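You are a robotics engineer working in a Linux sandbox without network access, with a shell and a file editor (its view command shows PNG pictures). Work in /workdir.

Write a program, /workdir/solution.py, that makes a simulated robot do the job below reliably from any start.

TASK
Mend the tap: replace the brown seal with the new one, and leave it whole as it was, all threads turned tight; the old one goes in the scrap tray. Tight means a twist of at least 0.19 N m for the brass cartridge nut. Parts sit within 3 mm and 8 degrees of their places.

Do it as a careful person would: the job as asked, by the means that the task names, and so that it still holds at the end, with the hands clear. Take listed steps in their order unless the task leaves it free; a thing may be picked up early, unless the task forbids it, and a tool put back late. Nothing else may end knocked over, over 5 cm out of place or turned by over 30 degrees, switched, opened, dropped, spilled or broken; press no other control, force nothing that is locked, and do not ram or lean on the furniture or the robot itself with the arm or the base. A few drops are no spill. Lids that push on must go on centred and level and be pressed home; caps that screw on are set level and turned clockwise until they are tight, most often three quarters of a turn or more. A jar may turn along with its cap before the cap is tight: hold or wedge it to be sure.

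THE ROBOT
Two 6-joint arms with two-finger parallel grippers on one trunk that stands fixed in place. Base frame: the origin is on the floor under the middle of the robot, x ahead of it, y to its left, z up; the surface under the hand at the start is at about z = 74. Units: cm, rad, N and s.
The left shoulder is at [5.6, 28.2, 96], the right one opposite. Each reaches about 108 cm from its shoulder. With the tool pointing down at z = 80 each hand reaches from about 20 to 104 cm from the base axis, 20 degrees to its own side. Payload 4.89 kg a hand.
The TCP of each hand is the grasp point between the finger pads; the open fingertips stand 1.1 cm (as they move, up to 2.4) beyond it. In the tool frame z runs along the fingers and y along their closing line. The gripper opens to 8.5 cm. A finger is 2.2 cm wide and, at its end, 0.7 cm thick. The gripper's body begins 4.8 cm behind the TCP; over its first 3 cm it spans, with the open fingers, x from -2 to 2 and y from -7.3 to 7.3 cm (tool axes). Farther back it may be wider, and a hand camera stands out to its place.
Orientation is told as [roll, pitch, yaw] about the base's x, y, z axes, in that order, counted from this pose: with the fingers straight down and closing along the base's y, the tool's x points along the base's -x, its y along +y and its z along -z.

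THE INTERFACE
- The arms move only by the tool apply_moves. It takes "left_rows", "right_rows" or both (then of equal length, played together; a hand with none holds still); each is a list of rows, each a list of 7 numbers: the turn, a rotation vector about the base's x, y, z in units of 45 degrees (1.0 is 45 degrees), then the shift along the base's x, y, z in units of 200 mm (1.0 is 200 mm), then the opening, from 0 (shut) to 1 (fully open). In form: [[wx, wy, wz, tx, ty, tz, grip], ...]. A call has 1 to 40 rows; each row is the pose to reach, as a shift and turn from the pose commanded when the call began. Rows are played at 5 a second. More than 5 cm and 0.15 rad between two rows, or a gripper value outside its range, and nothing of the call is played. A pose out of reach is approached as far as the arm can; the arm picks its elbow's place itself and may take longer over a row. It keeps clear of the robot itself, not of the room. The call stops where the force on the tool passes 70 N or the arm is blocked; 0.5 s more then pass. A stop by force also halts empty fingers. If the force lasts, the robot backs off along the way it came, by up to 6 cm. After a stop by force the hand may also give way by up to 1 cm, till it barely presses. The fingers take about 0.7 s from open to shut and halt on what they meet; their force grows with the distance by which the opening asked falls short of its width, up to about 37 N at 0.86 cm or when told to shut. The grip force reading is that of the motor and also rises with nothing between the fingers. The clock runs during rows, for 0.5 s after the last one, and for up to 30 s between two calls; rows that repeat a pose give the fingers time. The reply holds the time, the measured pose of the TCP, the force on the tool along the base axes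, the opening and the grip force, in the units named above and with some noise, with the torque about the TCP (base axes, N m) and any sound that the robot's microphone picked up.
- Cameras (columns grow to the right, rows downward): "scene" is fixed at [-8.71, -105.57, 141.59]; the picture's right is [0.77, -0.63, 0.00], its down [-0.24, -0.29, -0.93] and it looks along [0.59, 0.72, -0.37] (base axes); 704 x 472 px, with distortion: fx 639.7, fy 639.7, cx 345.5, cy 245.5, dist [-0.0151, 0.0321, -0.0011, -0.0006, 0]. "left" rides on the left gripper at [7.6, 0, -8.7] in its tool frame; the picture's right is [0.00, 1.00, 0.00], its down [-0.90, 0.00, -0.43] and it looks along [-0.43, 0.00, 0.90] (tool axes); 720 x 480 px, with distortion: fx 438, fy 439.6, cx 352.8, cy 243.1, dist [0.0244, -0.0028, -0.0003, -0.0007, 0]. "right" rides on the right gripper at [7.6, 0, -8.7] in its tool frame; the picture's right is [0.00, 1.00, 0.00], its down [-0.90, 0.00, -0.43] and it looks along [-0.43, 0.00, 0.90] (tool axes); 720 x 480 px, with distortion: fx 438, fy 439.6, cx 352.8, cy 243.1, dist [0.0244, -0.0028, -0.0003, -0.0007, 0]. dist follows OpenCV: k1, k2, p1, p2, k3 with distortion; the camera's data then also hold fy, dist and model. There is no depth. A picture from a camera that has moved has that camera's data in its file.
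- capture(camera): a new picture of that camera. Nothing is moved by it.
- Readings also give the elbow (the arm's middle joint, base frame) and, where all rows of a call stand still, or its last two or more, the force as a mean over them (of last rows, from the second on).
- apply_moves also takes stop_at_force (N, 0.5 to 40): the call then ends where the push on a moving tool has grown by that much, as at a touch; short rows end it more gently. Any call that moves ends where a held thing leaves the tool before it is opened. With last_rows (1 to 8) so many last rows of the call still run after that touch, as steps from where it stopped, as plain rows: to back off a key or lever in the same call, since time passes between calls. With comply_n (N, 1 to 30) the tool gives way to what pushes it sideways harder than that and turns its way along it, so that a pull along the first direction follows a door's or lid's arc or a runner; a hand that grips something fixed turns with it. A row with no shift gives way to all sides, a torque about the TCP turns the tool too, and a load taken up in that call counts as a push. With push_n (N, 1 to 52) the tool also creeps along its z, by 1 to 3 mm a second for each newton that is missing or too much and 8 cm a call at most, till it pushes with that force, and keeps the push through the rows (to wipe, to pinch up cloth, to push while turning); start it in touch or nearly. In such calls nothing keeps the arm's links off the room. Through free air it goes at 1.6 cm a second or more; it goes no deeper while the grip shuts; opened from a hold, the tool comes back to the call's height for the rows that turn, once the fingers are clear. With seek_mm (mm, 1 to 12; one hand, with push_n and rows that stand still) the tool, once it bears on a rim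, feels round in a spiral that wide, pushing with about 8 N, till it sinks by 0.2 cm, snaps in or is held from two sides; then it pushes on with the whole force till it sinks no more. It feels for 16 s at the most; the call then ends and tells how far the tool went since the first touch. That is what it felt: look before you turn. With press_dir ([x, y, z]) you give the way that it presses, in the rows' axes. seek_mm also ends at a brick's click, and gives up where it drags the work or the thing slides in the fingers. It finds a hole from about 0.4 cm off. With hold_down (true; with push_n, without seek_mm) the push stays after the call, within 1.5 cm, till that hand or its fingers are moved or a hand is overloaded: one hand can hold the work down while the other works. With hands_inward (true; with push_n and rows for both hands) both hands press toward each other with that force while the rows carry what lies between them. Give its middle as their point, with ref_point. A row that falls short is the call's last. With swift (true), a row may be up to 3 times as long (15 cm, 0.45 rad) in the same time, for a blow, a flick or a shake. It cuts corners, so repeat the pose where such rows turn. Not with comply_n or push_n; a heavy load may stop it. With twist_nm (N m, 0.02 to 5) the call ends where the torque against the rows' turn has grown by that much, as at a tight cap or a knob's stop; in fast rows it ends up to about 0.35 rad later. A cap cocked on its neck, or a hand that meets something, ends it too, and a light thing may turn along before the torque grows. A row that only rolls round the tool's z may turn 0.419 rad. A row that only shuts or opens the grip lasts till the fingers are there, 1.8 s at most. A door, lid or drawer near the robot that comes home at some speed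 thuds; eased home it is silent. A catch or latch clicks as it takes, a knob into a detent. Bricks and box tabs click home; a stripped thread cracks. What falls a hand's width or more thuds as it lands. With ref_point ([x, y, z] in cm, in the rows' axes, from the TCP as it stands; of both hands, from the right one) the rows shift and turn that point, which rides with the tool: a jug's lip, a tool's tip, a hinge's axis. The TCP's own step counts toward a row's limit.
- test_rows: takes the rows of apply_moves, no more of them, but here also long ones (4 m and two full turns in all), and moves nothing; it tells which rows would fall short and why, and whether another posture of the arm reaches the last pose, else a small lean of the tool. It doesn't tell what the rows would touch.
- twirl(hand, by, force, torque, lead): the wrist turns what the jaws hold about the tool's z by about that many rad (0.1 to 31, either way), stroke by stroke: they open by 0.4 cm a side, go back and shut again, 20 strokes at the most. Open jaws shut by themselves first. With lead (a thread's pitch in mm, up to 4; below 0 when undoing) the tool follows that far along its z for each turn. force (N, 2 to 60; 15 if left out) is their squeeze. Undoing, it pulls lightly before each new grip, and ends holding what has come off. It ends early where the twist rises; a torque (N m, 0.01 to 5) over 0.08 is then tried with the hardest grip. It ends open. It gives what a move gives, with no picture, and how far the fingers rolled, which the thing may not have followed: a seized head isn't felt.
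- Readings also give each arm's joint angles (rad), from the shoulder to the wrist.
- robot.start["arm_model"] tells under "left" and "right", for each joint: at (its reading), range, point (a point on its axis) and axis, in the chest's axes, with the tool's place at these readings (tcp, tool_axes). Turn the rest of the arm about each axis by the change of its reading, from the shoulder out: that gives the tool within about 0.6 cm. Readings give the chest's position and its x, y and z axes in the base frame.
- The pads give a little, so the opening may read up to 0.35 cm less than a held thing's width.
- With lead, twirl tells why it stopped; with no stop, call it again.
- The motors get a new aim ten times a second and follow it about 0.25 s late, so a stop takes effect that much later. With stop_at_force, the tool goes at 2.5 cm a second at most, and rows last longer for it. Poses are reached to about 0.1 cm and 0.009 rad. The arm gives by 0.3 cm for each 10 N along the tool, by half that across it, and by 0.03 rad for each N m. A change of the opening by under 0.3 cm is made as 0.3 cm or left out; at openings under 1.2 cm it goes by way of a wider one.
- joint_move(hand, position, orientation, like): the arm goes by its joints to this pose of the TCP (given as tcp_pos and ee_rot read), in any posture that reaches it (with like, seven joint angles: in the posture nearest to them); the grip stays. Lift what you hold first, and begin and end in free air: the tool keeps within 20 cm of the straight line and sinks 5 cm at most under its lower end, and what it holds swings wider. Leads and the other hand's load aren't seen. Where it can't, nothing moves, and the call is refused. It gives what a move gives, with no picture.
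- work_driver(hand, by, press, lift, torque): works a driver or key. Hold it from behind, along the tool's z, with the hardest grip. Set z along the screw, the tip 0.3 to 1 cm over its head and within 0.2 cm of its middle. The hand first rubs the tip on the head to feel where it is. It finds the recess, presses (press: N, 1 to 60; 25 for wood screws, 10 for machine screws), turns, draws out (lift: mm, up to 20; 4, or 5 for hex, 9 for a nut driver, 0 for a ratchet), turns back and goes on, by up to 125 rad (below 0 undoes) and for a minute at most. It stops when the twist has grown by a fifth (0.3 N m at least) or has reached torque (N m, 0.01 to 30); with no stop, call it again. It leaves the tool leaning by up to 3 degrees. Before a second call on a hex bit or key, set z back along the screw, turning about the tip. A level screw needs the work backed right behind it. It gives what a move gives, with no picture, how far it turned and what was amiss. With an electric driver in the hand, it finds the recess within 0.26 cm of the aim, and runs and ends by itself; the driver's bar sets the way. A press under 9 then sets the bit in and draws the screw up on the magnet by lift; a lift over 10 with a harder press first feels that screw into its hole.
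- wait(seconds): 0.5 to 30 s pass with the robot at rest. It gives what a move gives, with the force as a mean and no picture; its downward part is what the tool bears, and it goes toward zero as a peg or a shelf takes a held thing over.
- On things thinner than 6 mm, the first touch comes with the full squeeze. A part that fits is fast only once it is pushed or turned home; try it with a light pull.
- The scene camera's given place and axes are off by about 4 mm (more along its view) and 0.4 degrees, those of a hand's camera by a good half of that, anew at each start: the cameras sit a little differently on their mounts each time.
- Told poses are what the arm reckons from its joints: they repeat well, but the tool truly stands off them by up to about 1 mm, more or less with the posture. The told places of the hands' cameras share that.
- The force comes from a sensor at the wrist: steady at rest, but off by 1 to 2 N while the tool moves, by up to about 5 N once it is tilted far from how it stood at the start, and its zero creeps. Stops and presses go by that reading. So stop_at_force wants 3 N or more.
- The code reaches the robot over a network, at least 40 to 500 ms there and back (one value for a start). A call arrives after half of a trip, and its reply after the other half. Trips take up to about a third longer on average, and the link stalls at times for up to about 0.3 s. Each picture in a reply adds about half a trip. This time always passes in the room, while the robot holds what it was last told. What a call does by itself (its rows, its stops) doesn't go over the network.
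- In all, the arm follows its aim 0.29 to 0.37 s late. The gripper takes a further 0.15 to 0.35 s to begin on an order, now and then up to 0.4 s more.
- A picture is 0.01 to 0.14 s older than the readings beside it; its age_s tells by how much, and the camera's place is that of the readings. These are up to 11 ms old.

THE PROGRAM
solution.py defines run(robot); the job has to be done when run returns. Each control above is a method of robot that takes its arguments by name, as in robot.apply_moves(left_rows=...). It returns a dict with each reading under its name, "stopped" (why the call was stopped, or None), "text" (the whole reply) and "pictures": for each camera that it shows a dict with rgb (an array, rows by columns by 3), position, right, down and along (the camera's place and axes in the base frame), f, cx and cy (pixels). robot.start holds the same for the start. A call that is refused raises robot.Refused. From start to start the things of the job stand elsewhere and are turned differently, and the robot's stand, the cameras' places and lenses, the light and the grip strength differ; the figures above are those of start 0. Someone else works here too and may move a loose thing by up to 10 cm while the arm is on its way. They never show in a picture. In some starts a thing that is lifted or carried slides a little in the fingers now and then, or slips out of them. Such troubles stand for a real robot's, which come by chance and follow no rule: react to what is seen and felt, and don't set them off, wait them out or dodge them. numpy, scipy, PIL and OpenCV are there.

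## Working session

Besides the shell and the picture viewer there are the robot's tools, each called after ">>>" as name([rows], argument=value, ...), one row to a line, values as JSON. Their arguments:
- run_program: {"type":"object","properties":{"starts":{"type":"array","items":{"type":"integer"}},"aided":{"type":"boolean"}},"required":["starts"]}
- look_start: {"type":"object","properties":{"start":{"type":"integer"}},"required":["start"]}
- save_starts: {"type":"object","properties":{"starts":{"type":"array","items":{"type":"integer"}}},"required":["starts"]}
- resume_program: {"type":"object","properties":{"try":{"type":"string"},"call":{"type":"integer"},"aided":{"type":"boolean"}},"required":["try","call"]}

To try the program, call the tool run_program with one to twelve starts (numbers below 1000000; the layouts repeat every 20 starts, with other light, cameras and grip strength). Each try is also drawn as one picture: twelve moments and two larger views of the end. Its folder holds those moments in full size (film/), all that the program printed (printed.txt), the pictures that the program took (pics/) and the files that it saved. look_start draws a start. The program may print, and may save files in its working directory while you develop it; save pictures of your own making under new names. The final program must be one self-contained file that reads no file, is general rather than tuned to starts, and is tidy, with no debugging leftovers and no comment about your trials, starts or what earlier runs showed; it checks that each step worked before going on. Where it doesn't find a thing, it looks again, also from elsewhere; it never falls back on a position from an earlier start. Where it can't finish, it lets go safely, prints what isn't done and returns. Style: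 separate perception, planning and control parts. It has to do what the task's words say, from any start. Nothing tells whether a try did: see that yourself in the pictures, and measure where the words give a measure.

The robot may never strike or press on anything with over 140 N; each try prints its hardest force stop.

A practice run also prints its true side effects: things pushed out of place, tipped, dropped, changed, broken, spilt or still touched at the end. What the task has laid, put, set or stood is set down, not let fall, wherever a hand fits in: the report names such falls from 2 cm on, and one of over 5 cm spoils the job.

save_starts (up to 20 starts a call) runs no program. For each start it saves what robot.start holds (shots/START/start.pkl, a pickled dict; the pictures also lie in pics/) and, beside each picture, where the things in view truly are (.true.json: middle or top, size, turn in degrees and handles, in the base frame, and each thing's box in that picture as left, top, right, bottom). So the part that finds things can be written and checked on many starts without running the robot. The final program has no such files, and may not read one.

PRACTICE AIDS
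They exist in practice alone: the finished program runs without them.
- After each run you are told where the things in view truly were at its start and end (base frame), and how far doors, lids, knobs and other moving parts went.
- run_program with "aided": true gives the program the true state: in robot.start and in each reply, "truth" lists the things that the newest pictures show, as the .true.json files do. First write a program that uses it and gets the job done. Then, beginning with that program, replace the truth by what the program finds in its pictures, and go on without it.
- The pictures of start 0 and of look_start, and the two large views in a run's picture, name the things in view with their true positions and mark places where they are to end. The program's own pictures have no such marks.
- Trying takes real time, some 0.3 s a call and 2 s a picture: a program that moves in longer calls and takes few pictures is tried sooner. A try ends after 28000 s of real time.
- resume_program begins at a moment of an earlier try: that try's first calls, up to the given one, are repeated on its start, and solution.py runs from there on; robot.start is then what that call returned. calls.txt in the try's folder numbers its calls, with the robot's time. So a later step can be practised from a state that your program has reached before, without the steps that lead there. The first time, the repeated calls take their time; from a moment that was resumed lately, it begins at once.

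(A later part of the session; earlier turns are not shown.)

```bash
cd /workdir && for d in runs/040_start* runs/038*; do echo $d; awk '/SEE \[.CARTRIDGE/{p=1;n=0} p&&n++<3' $d/log.txt | sed -E 's/e\[[^]]*\]//; s/tz.* g[0-9.]+//; s/force on.*//' | cut -c1-150; done; grep -h press_lever runs/040_start[015]/log.txt | cut -c1-100 | head -30
```

```text
runs/040_start0
  SEE ['CARTRIDGE_TOP'] [68.22, 3.84] L87.5 h-146.2 score 0.97 
208 R fit_new_seal 438.5 p[67.99, 2.95, 89.06]  f[1.6, -1.1, -0.4]  [68.0, 3.8, 87.9] T3 Y-178 in[-0.38, 0.01, 1.39]  
209 R lower 441.2 p[67.96, 3.0, 86.0]  f[1.8, -1.2, -0.6]  [68.0, 3.9, 84.9] T1 Y-178 in[-0.31, 0.04, 1.39] SR 10  
runs/040_start1
  SEE ['CARTRIDGE_TOP'] [67.9, -5.93] L87.5 h-123.1 score 0.91 
175 R fit_new_seal 389.8 p[68.01, -6.73, 89.17]  f[0.8, -1.8, 0.0]  [68.0, -6.0, 88.1] T1 Y-180 in[-0.38, -0.0, 1.24]  
176 R lower 395.7 p[67.98, -6.7, 80.02]  f[2.0, -1.0, 1.3]  [68.0, -6.0, 79.0] T0 Y-180 in[-0.36, 0.02, 1.18] SR 25  
runs/040_start10
  SEE ['CARTRIDGE_TOP'] [62.58, 4.28] L87.5 h-152.8 score 0.95 
171 R fit_new_seal 360.1 p[62.93, 3.16, 89.12]  f[-0.2, 0.6, 1.9]  [63.0, 3.9, 88.0] T2 Y178 in[-0.42, 0.07, 1.28]  
172 R lower 362.9 p[62.95, 3.2, 85.82]  f[0.8, 2.7, 0.3]  [63.0, 4.0, 84.7] T2 Y178 in[-0.38, 0.05, 1.32] SR 11  
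runs/040_start2
  SEE ['CARTRIDGE_TOP'] [67.84, -0.87] L87.5 h-154.0 score 0.93 
171 R fit_new_seal 427.9 p[68.02, -1.74, 89.09]  f[-0.8, 3.2, -3.1]  [68.0, -1.0, 88.0] T2 Y-180 in[-0.39, -0.02, 1.26]  
172 R lower 433.9 p[68.05, -1.69, 80.11]  f[-0.8, 3.3, -2.6]  [68.0, -1.0, 79.0] T0 Y-180 in[-0.44, -0.05, 1.23] SR 25  
runs/040_start4
  SEE ['CARTRIDGE_TOP'] [68.0, -5.85] L87.5 h-169.4 score 0.96 
174 R fit_new_seal 399.7 p[68.03, -6.91, 89.07]  f[0.7, 1.8, 0.1]  [68.0, -6.1, 88.0] T0 Y-179 in[-0.33, -0.03, 1.3]  
175 R lower 402.6 p[67.98, -6.87, 85.83]  f[0.8, 1.8, -0.3]  [68.0, -6.0, 84.7] T0 Y-179 in[-0.35, 0.02, 1.38] SR 11  
runs/040_start5
  SEE ['CARTRIDGE_TOP'] [68.2, -5.76] L87.5 h-173.8 score 0.96 
171 R fit_new_seal 415.1 p[68.04, -7.0, 89.18]  f[-0.5, -1.6, -4.0]  [68.0, -6.1, 88.2] T1 Y-179 in[-0.21, -0.04, 1.31]  
172 R lower 418.1 p[68.05, -6.98, 85.81]  f[-0.2, -0.9, -3.8]  [68.1, -6.0, 84.8] T0 Y-179 in[-0.18, 0.05, 1.39] SR 11  
runs/040_start6
  SEE ['CARTRIDGE_TOP'] [72.97, -11.11] L87.5 h97.9 score 0.92 
170 R fit_new_seal 370.1 p[73.0, -11.97, 89.12]  f[-1.0, 0.8, 0.9]  [73.0, -11.0, 88.1] T2 Y-180 in[-0.19, -0.01, 1.39]  
171 R lower 372.8 p[73.06, -11.96, 85.85]  f[-0.4, 1.1, 1.1]  [73.1, -11.0, 84.8] T0 Y-180 in[-0.22, 0.03, 1.41] SR 10  
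runs/040_start7
  SEE ['CARTRIDGE_TOP'] [68.03, 8.82] L87.5 h-161.1 score 0.92 
173 R fit_new_seal 414.3 p[67.94, 7.9, 89.05]  f[1.2, 0.0, -1.6]  [68.0, 8.8, 88.1] T2 Y179 in[-0.19, 0.06, 1.3]  
174 R lower 417.3 p[67.97, 7.95, 85.93]  f[1.3, 0.0, -2.0]  [68.0, 8.8, 84.9] T6 Y179 in[-0.28, 0.04, 1.31] SR 11  
runs/040_start8
  SEE ['CARTRIDGE_TOP'] [67.99, 9.23] L87.5 h-126.0 score 0.93 
176 R fit_new_seal 390.4 p[67.94, 8.31, 89.1]  f[1.6, -2.6, -0.2]  [68.0, 9.0, 88.0] T1 Y-180 in[-0.43, 0.06, 1.22]  
177 R lower 396.2 p[67.95, 8.34, 80.07]  f[1.4, -2.1, 0.3]  [68.0, 9.0, 79.0] T0 Y-180 in[-0.43, 0.05, 1.18] SR 25  
runs/040_start9
  SEE ['CARTRIDGE_TOP'] [62.83, -1.26] L87.5 h-161.4 score 0.96 
171 R fit_new_seal 373.4 p[63.03, -2.06, 89.09]  f[1.5, 0.9, 0.7]  [63.0, -1.2, 88.0] T1 Y-180 in[-0.32, -0.03, 1.35]  
172 R lower 376.2 p[62.91, -2.0, 85.98]  f[1.4, 0.5, 0.5]  [62.9, -1.2, 84.9] T3 Y-180 in[-0.34, -0.01, 1.3] SR 10  
runs/038_start3
  SEE ['CARTRIDGE_TOP'] [63.08, -0.78] L87.5 h-173.8 score 0.91 
170 R fit_new_seal 395.3 p[63.0, -1.59, 89.02]  f[-1.2, 0.1, 1.9]  [63.0, -1.0, 87.9] T3 Y-180 in[-0.51, -0.0, 1.16]  
171 R lower 401.0 p[62.99, -1.58, 80.13]  f[-0.6, 0.4, 2.2]  [63.0, -1.0, 79.0] T0 Y-180 in[-0.53, 0.01, 1.16] SR 25  
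370 R press_lever_home 763.0 p[68.02, 3.91, 94.99] e[-0.0, -0.0, -0.01] f[0.5, -0.7, -0.6] tz-0.01 a
371 R press_lever_home 765.1 p[68.02, 3.91, 94.99] e[-0.0, -0.0, -0.01] f[0.5, -0.7, -0.6] tz-0.02 a
372 R press_lever_home 768.3 p[68.01, 3.9, 92.45] e[-0.0, -0.0, -0.01] f[-0.1, -1.1, 1.4] tz0.01 a0.
373 R press_lever_home 769.6 p[68.02, 3.91, 92.44] e[-0.0, -0.0, -0.01] f[-0.4, -1.4, 4.1] tz0.01 a0
374 R press_lever_home 771.0 p[68.03, 3.92, 92.44] e[0.0, -0.0, -0.01] f[-1.0, -1.8, 7.7] tz0.01 a0.
375 R press_lever_home 772.4 p[68.04, 3.93, 92.43] e[0.0, -0.0, -0.01] f[-1.4, -2.3, 11.4] tz0.01 a0
376 R press_lever_home 773.8 p[68.06, 3.95, 92.41] e[0.0, -0.0, -0.01] f[-1.8, -2.2, 15.1] tz0.02 a0
377 R press_lever_home 775.1 p[68.07, 3.97, 92.39] e[0.0, -0.0, -0.01] f[-2.7, -2.7, 18.7] tz0.0 a0.
378 R press_lever_home 776.5 p[68.05, 3.96, 92.31] e[0.0, -0.0, -0.01] f[-2.9, -3.3, 20.9] tz0.01 a0
379 R press_lever_home 777.7 p[68.04, 3.95, 93.9] e[-0.0, -0.0, -0.01] f[0.0, -1.1, -1.1] tz-0.01 a0
380 R press_lever_home 778.9 p[68.05, 3.94, 94.99] e[-0.0, -0.0, -0.02] f[0.2, -0.9, -0.6] tz0.0 a0.
319 R press_lever_home 703.2 p[67.9, -5.94, 95.0] e[0.0, -0.0, -0.01] f[-0.6, -0.5, 0.5] tz-0.01 a6.
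320 R press_lever_home 705.4 p[67.9, -5.94, 95.0] e[0.0, -0.0, -0.01] f[-0.6, -0.6, 0.7] tz0.0 a0.0 
321 R press_lever_home 708.6 p[67.92, -5.95, 92.5] e[0.0, -0.0, -0.01] f[0.5, -0.5, 1.0] tz0.02 a0.0
322 R press_lever_home 710.0 p[67.92, -5.95, 92.49] e[0.0, -0.0, -0.01] f[-0.5, -0.7, 4.6] tz0.01 a0
323 R press_lever_home 711.5 p[67.93, -5.94, 92.49] e[0.0, -0.0, -0.01] f[-0.9, -0.8, 8.5] tz0.0 a0.
324 R press_lever_home 713.0 p[67.95, -5.93, 92.48] e[0.0, -0.0, -0.01] f[-1.7, -1.3, 12.4] tz0.01 a
325 R press_lever_home 714.4 p[67.97, -5.91, 92.47] e[0.0, -0.0, -0.01] f[-2.5, -1.6, 16.1] tz0.01 a
326 R press_lever_home 716.0 p[67.98, -5.88, 92.42] e[0.0, -0.0, -0.01] f[-3.2, -1.9, 20.4] tz0.02 a
327 R press_lever_home 717.3 p[67.98, -5.93, 94.03] e[-0.01, 0.01, -0.01] f[0.4, -0.3, 0.0] tz-0.01 
328 R press_lever_home 718.5 p[67.96, -5.84, 95.04] e[0.0, -0.0, -0.0] f[0.1, -0.3, 0.4] tz-0.01 a0.
309 R press_lever_home 742.4 p[68.02, -6.0, 95.0] e[-0.0, -0.01, -0.01] f[0.1, 0.2, -0.5] tz0.01 a6.
310 R press_lever_home 744.8 p[68.03, -6.01, 95.0] e[-0.0, -0.01, -0.01] f[0.2, 0.1, -0.3] tz0.0 a0.
311 R press_lever_home 748.1 p[68.02, -6.04, 92.53] e[-0.0, -0.0, -0.01] f[-0.1, 0.2, 0.8] tz0.0 a0.
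312 R press_lever_home 749.8 p[68.02, -6.03, 92.52] e[-0.0, -0.0, -0.01] f[-0.7, 0.3, 3.6] tz0.01 a0
313 R press_lever_home 751.4 p[68.01, -6.03, 92.51] e[-0.0, -0.0, -0.01] f[-1.0, -0.3, 7.9] tz0.01 a
314 R press_lever_home 752.9 p[68.01, -6.02, 92.5] e[-0.0, -0.01, -0.01] f[-2.1, -0.7, 12.0] tz0.0 a
315 R press_lever_home 754.5 p[68.01, -6.02, 92.49] e[-0.0, -0.01, -0.01] f[-2.9, -0.7, 15.7] tz-0.0
316 R press_lever_home 756.1 p[67.99, -6.0, 92.38] e[-0.0, -0.0, -0.01] f[-3.7, -1.4, 17.9] tz0.0 a0
317 R press_lever_home 757.5 p[68.01, -6.01, 94.13] e[-0.0, -0.0, 0.0] f[0.1, 0.0, -0.4] tz-0.03 a0.
```

```bash
cd /workdir && python dev/m.py 040_start[789] 3 0.6 'new seal fit_new_seal'
```

```text
3 (1296, 288)
```

View /workdir/pics/a.png

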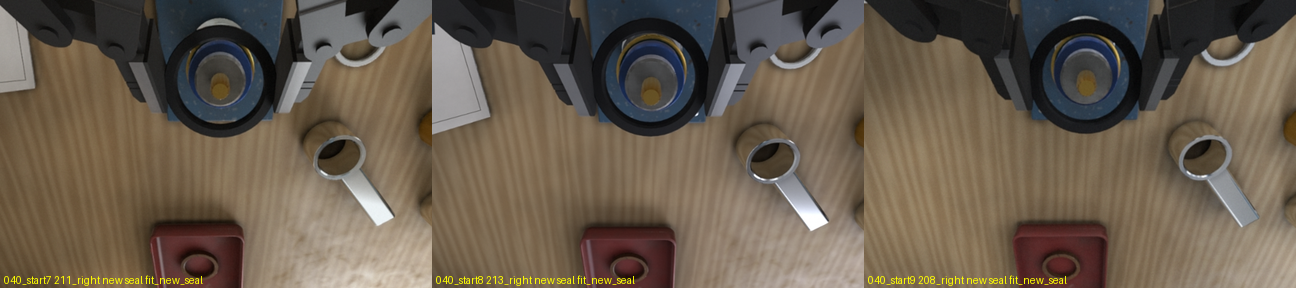

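```bash
cd /workdir && for s in 0 10 4 5 6; do echo $s; awk '/SEE \[.CARTRIDGE/{p=1;n=0} /STEP put_on/{p=0} p&&/ lower /&&n++<9' runs/040_start$s/log.txt | sed -E 's/e\[[^]]*\]//; s/tz.* g[0-9.]+//; s/force on.*//' | cut -c1-150; done; echo; for d in runs/040_start*; do echo -n "$d "; awk '/STEP/{s=$3} / lower /{c[s]++} END{for(k in c) printf "%s:%d ",k,c[k]; print ""}' $d/log.txt; done
```

```text
0
209 R lower 441.2 p[67.96, 3.0, 86.0]  f[1.8, -1.2, -0.6]  [68.0, 3.9, 84.9] T1 Y-178 in[-0.31, 0.04, 1.39] SR 10  
210 R lower 442.6 p[67.91, 2.96, 85.96]  f[2.2, 0.4, 1.7]  [67.9, 3.8, 84.8] T1 Y-178 in[-0.4, -0.01, 1.38]  
211 R lower 443.9 p[67.92, 2.98, 85.96]  f[1.9, -0.1, -0.1]  [67.9, 3.8, 84.8] T1 Y-178 in[-0.41, -0.02, 1.36]  
212 R lower 445.0 p[67.93, 3.07, 85.84]  f[1.4, -1.1, -0.6]  [68.0, 3.9, 84.7] T5 Y-178 in[-0.38, 0.07, 1.36] SR 3  
213 R lower 446.4 p[67.99, 3.02, 85.74]  f[1.2, -0.5, 1.6]  [68.0, 3.9, 84.6] T6 Y-178 in[-0.36, 0.01, 1.4]  
214 R lower 447.6 p[67.98, 3.01, 85.67]  f[1.9, 0.4, -2.0]  [68.0, 3.9, 84.5] T8 Y-177 in[-0.38, 0.02, 1.42] SR 3  
215 R lower 449.0 p[68.01, 3.08, 85.59]  f[1.9, 1.1, 1.3]  [68.0, 3.9, 84.5] T8 Y-177 in[-0.35, -0.0, 1.32]  
216 R lower 450.1 p[68.01, 3.09, 85.55]  f[1.6, 0.0, -1.6]  [68.0, 3.9, 84.4] T8 Y-177 in[-0.4, -0.0, 1.35]  
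217 R lower 451.5 p[68.0, 3.14, 85.17]  f[1.4, -0.9, -0.8]  [68.0, 4.0, 84.0] T8 Y-177 in[-0.38, 0.01, 1.4] SR 4  
10
172 R lower 362.9 p[62.95, 3.2, 85.82]  f[0.8, 2.7, 0.3]  [63.0, 4.0, 84.7] T2 Y178 in[-0.38, 0.05, 1.32] SR 11  
173 R lower 364.2 p[62.97, 3.21, 85.67]  f[-0.6, 1.4, 1.8]  [63.0, 4.0, 84.6] T2 Y178 in[-0.35, 0.03, 1.28]  
174 R lower 368.1 p[62.98, 3.24, 80.05]  f[-1.0, 1.0, 1.8]  [63.0, 4.0, 79.0] T1 Y178 in[-0.35, 0.02, 1.25] SR 16  
4
175 R lower 402.6 p[67.98, -6.87, 85.83]  f[0.8, 1.8, -0.3]  [68.0, -6.0, 84.7] T0 Y-179 in[-0.35, 0.02, 1.38] SR 11  
176 R lower 404.1 p[67.98, -6.88, 85.61]  f[0.7, 2.1, -0.1]  [68.0, -6.0, 84.5] T0 Y-179 in[-0.32, 0.02, 1.38]  
177 R lower 406.1 p[68.01, -6.87, 84.22]  f[0.5, 1.3, -0.7]  [68.0, -6.0, 83.1] T0 Y-179 in[-0.34, -0.01, 1.38] SR 6  
178 R lower 407.6 p[67.95, -6.87, 84.09]  f[1.6, 4.2, 1.1]  [68.0, -6.0, 83.0] T0 Y-179 in[-0.32, 0.05, 1.36]  
179 R lower 408.9 p[67.96, -6.87, 84.07]  f[0.3, 1.9, -0.7]  [68.0, -6.0, 83.0] T0 Y-179 in[-0.3, 0.04, 1.35]  
180 R lower 412.2 p[67.98, -6.86, 80.03]  f[0.7, 2.0, 1.4]  [68.0, -6.0, 79.0] T0 Y-179 in[-0.27, 0.02, 1.31] SR 12  
5
172 R lower 418.1 p[68.05, -6.98, 85.81]  f[-0.2, -0.9, -3.8]  [68.1, -6.0, 84.8] T0 Y-179 in[-0.18, 0.05, 1.39] SR 11  
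173 R lower 419.7 p[68.04, -6.98, 85.78]  f[-1.6, 0.4, -1.8]  [68.0, -6.0, 84.7] T1 Y-179 in[-0.25, -0.04, 1.44]  
174 R lower 421.1 p[68.03, -6.98, 85.78]  f[0.0, -1.6, -3.5]  [68.0, -6.0, 84.7] T0 Y-179 in[-0.24, -0.03, 1.44]  
175 R lower 425.6 p[68.04, -6.95, 79.99]  f[0.2, -0.9, -2.9]  [68.0, -6.0, 79.0] T0 Y-179 in[-0.19, -0.04, 1.36] SR 18  
6
171 R lower 372.8 p[73.06, -11.96, 85.85]  f[-0.4, 1.1, 1.1]  [73.1, -11.0, 84.8] T0 Y-180 in[-0.22, 0.03, 1.41] SR 10  
172 R lower 374.2 p[73.02, -12.0, 85.83]  f[-0.7, 2.5, 3.6]  [73.0, -11.1, 84.8] T1 Y-180 in[-0.25, -0.03, 1.34]  
173 R lower 375.4 p[73.01, -11.99, 85.82]  f[-0.5, 2.0, 1.6]  [73.0, -11.1, 84.8] T1 Y-180 in[-0.24, -0.02, 1.33]  
174 R lower 376.5 p[73.0, -11.94, 85.78]  f[-1.4, 2.0, 1.7]  [73.0, -11.0, 84.7] T0 Y-180 in[-0.26, -0.01, 1.41] SR 3  
175 R lower 377.9 p[73.0, -11.95, 85.57]  f[-1.2, 1.4, 0.9]  [73.0, -11.0, 84.5] T0 Y-180 in[-0.25, -0.01, 1.41]  
176 R lower 381.8 p[73.01, -11.95, 79.98]  f[-0.9, 1.5, 2.6]  [73.0, -11.0, 79.0] T0 Y-180 in[-0.18, -0.02, 1.35] SR 17  

runs/040_start0 nut:1 new:16 bearing:1 spout:8 lever:7 dome:2 
runs/040_start1 nut:1 new:1 bearing:3 spout:5 lever:3 dome:1 
runs/040_start10 nut:1 new:3 bearing:1 spout:1 lever:1 dome:1 
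runs/040_start2 nut:1 new:1 bearing:1 spout:1 lever:1 dome:1 
runs/040_start4 nut:1 new:6 bearing:1 spout:6 lever:3 dome:1 
runs/040_start5 nut:1 new:4 bearing:1 spout:1 lever:3 dome:1 
runs/040_start6 nut:1 new:6 bearing:1 spout:4 lever:3 dome:1 
runs/040_start7 new:79 
runs/040_start8 nut:1 new:1 bearing:1 spout:7 lever:1 dome:1 
runs/040_start9 new:80 
```

```bash
cd /workdir && f(){ sed -E 's/ e\[[^]]*\]//; s/ f\[[^]]*\] tz[^ ]*//; s/force on.*//; s/LOOK .*>/LOOK /' | cut -c1-150; }; awk '/STEP take_off dome/{p=1} /STEP take_off nut/{p=0} p' runs/040_start0/log.txt | f | grep -v LOOK | head -48; for s in 4 10; do echo == $s; grep -B4 -A1 'PRINT put_on' runs/040_start$s/log.txt | f; done
```

```text
STEP take_off dome
32 R reach_for 61.5 p[68.11, 3.87, 94.99] a7.6 w7.62 g0.1 [68.0, 4.0, 85.4] T0 Y-180 in[0.11, 0.08, 9.59]  
33 R reach_for 62.9 p[68.14, 3.88, 91.11] a7.6 w7.62 g0.1 [68.0, 4.0, 85.4] T0 Y-180 in[0.11, 0.13, 5.71]  
34 R reach_for 64.1 p[68.04, 3.93, 91.02] a7.6 w7.62 g0.1 [68.0, 4.0, 85.4] T0 Y-180 in[0.08, 0.07, 5.62]  
35 R reach_for 65.3 p[68.13, 3.85, 91.02] a7.6 w7.62 g0.0 [68.0, 4.0, 85.4] T0 Y-180 in[0.1, 0.15, 5.62]  
36 R reach_for 68.0 p[68.13, 3.86, 86.61] a7.6 w7.62 g0.2 [68.0, 4.0, 85.4] T0 Y-180 in[0.12, 0.14, 1.21]  
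37 R lift_off 70.7 p[68.13, 3.88, 86.65] a0.0 w5.59 g36.4 [68.0, 3.9, 85.4] T0 Y-180 in[0.12, 0.02, 1.25]  
38 R lift_off 73.1 p[68.13, 3.88, 88.63] a0.0 w5.59 g36.8 [68.0, 3.9, 87.4] T0 Y-180 in[0.12, 0.02, 1.23]  
39 R lift_off 75.0 p[68.11, 3.88, 94.99] a0.0 w5.59 g36.1 [68.0, 3.9, 93.7] T1 Y-180 in[0.12, 0.02, 1.29]  
40 R lay_down 78.6 p[40.11, 22.81, 94.94] a0.0 w5.59 g36.6 [39.9, 22.9, 93.7] T0 Y-180 in[0.2, 0.09, 1.24]  
41 R lay_down 80.9 p[40.08, 22.93, 82.06] a0.0 w2.29 g1.9 [40.0, 23.0, 75.8] T0 Y178 in[0.07, 0.06, 6.26] SR 8  held thing left the tool; the commande
PRINT dome: it slipped out of the fingers; looking for it
42 R find 82.9 p[40.07, 22.9, 95.0] a0.0 w0.0 g29.5 [40.0, 23.0, 75.8] T0 Y178 in[0.03, 0.02, 19.2]  
43 R find 86.0 p[63.12, 3.9, 105.0] a8.5 w8.51 g0.1 [40.0, 23.0, 75.8] T0 Y178 in[23.08, 19.16, 29.19]  
  SEE dome [77.89, -16.82] L74.5 h-152.4 score 0.10 err[38.1, -39.87] 29.6 T0 z75.8
45 R find 88.6 p[54.12, 3.9, 104.97] a8.5 w8.51 g0.1 [40.0, 23.0, 75.8] T0 Y178 in[13.97, 19.32, 29.1]  
  SEE dome [69.72, 8.82] L74.5 h-160.2 score 0.11 err[29.94, -14.24] 21.8 T0 z75.8
47 R find 91.5 p[38.05, 11.84, 105.02] a8.5 w8.51 g0.1 [40.0, 23.0, 75.8] T0 Y178 in[-1.79, 11.11, 29.25]  
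  SEE dome [39.78, 22.76] L74.5 h-152.1 score 0.66 err[-0.01, -0.29] 29.9 T0 z75.8
49 R look_closely 94.3 p[39.82, 22.79, 95.02] a8.5 w8.51 g0.1 [40.0, 23.0, 75.8] T0 Y178 in[-0.22, 0.31, 19.22]  
50 R look_closely 96.2 p[39.73, 22.71, 85.11] a8.5 w8.51 g0.0 [40.0, 23.0, 75.8] T0 Y178 in[-0.24, 0.26, 9.31]  
  SEE dome [39.81, 22.86] L74.0 h-146.3 score 0.72 err[0.02, -0.2] 35.7 T0 z75.8
52 R reach_for 98.1 p[40.01, 22.83, 81.48] a7.6 w7.62 g0.0 [46.2, 17.5, 75.9] T0 Y178 in[-5.86, -5.68, 5.59]  
53 R reach_for 100.9 p[40.06, 22.86, 76.96] a7.6 w7.62 g0.1 [47.1, 16.8, 75.8] T0 Y176 in[-6.66, -6.47, 1.17]  
54 R pick_anyhow 103.1 p[40.06, 22.86, 76.97] a0.0 w0.0 g29.5 [47.1, 16.8, 75.8] T0 Y176 in[-6.66, -6.47, 1.18]  
55 R pick_anyhow 105.3 p[40.06, 22.86, 76.97] a7.6 w7.62 g0.0 [47.1, 16.8, 75.8] T0 Y176 in[-6.66, -6.47, 1.18]  
PRINT take_off dome: the fingers did not find it; trying again
56 R reach_for 107.7 p[40.03, 22.82, 95.05] a7.6 w7.62 g0.1 [47.1, 16.8, 75.8] T0 Y176 in[-6.73, -6.38, 19.26]  
57 R reach_for 111.0 p[68.16, 3.88, 94.97] a7.6 w7.62 g0.2 [47.1, 16.8, 75.8] T0 Y176 in[20.98, 12.85, 19.3]  
58 R reach_for 112.4 p[68.05, 3.87, 91.06] a7.6 w7.62 g0.0 [47.1, 16.8, 75.8] T0 Y176 in[21.0, 13.0, 15.13]  
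59 R reach_for 115.4 p[68.07, 3.88, 86.57] a7.6 w7.62 g0.2 [47.1, 16.8, 75.8] T0 Y176 in[20.99, 12.99, 10.64]  
60 R lift_off 117.4 p[68.06, 3.94, 86.59] a0.0 w4.92 g36.8 [47.1, 16.8, 75.8] T0 Y176 in[20.96, 12.89, 10.74]  
61 R lift_off 119.3 p[68.06, 3.94, 86.59] a7.6 w7.62 g0.1 [47.1, 16.8, 75.8] T0 Y176 in[20.96, 12.89, 10.74]  
PRINT dome: the fingers did not find it; looking for it
62 R find 120.9 p[68.02, 3.89, 94.98] a7.6 w7.62 g0.0 [47.1, 16.8, 75.8] T0 Y176 in[20.97, 12.86, 19.16]  
63 R find 122.7 p[63.12, 3.91, 104.96] a8.5 w8.51 g0.0 [47.1, 16.8, 75.8] T0 Y176 in[15.99, 13.01, 29.12]  
  SEE dome [77.92, -17.09] L74.5 h-32.0 score 0.11 err[31.04, -33.95] -28.0 T0 z75.8
65 R find 125.3 p[54.11, 3.87, 105.02] a8.5 w8.51 g0.0 [47.1, 16.8, 75.8] T0 Y176 in[7.04, 13.0, 29.18]  
  SEE dome [47.03, 16.59] L74.5 h-170.0 score 0.54 err[0.14, -0.26] 14.0 T0 z75.8
67 R look_closely 128.1 p[47.05, 16.56, 95.05] a8.5 w8.51 g0.0 [47.1, 16.8, 75.8] T0 Y176 in[-0.09, 0.11, 19.25]  
68 R look_closely 130.1 p[47.02, 16.63, 85.07] a8.5 w8.51 g0.1 [47.1, 16.8, 75.8] T0 Y176 in[-0.1, 0.22, 9.27]  
  SEE dome [46.91, 16.66] L74.0 h-176.0 score 0.66 err[0.03, -0.2] 8.0 T0 z75.8
70 R reach_for 132.0 p[47.12, 16.62, 81.5] a7.6 w7.62 g0.0 [47.1, 16.8, 75.8] T0 Y176 in[0.02, 0.19, 5.7]  
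71 R reach_for 134.8 p[47.14, 16.61, 77.01] a7.6 w7.62 g0.1 [47.1, 16.8, 75.8] T0 Y176 in[0.03, 0.19, 1.21]  
72 R pick_anyhow 137.4 p[47.14, 16.62, 77.03] a0.0 w5.59 g36.2 [47.1, 16.7, 75.8] T0 Y176 in[0.04, 0.09, 1.23]  
73 R lay_down 139.8 p[47.1, 16.59, 94.98] a0.0 w5.59 g37.1 [47.0, 16.6, 93.7] T1 Y176 in[0.1, 0.01, 1.28]  
74 R lay_down 141.5 p[40.12, 22.87, 94.94] a0.0 w5.59 g36.9 [40.0, 22.9, 93.7] T0 Y173 in[0.11, 0.03, 1.24]  
75 R lay_down 143.9 p[40.13, 22.85, 82.02] a0.0 w5.59 g36.7 [40.1, 22.9, 80.8] T0 Y172 in[0.04, 0.05, 1.22]  
== 4
315 R reach_for 706.1 p[44.11, -8.94, 81.05] a6.4 w6.43 g0.0 [44.0, -8.9, 75.3] T0 Y-180 in[0.11, 0.05, 5.75]  
316 R reach_for 709.1 p[44.1, -8.95, 76.61] a6.4 w6.43 g0.1 [44.0, -8.9, 75.3] T0 Y-180 in[0.1, 0.05, 1.31]  
317 R pick_for_fitting 711.2 p[44.09, -8.94, 76.63] a0.0 w4.39 g39.5 [44.0, -8.9, 75.3] T0 Y-180 in[0.09, 0.04, 1.33]  
318 R put_on 713.3 p[44.11, -8.95, 93.14] a0.0 w0.6 g2.3 [46.17, -7.84, 75.3] T0 Y-172 in[-2.09, 1.18, 17.83] SR 7  held thing left the tool; the comm
PRINT put_on lever: it slipped out of the fingers; trying again
319 R find 714.6 p[44.06, -9.0, 95.04] a0.0 w0.0 g30.8 [46.17, -7.84, 75.3] T0 Y-172 in[-2.1, 1.21, 19.74]  
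== 10
301 R reach_for 633.0 p[38.91, 1.01, 76.65] a6.4 w6.41 g0.0 [39.0, 0.94, 75.3] T0 Y179 in[-0.09, -0.06, 1.35]  
302 R pick_for_fitting 635.5 p[38.91, 1.01, 76.64] a0.0 w4.39 g34.5 [39.0, 0.94, 75.3] T0 Y179 in[-0.09, -0.06, 1.34]  
303 R put_on 637.9 p[38.9, 0.98, 94.97] a0.0 w4.39 g34.6 [39.0, 0.94, 93.6] T0 Y179 in[-0.1, -0.03, 1.37]  
304 R put_on 639.5 p[52.35, 2.65, 94.98] a0.0 w0.68 g2.1 [53.57, 21.55, 75.7] T12 Y100 in[-1.06, 18.84, 19.35] SR 6  held thing left the tool; the com
PRINT put_on lever: it slipped out of the fingers; trying again
305 R find 641.3 p[57.89, 4.06, 105.03] a8.5 w8.48 g0.0 [53.9, 21.62, 75.3] T0 Y97 in[4.04, 17.67, 29.66]  
```

```bash
cd /workdir && python dev/m.py 040_start0 3 0.6 'dome'
```

```text
8 (1296, 864)
```

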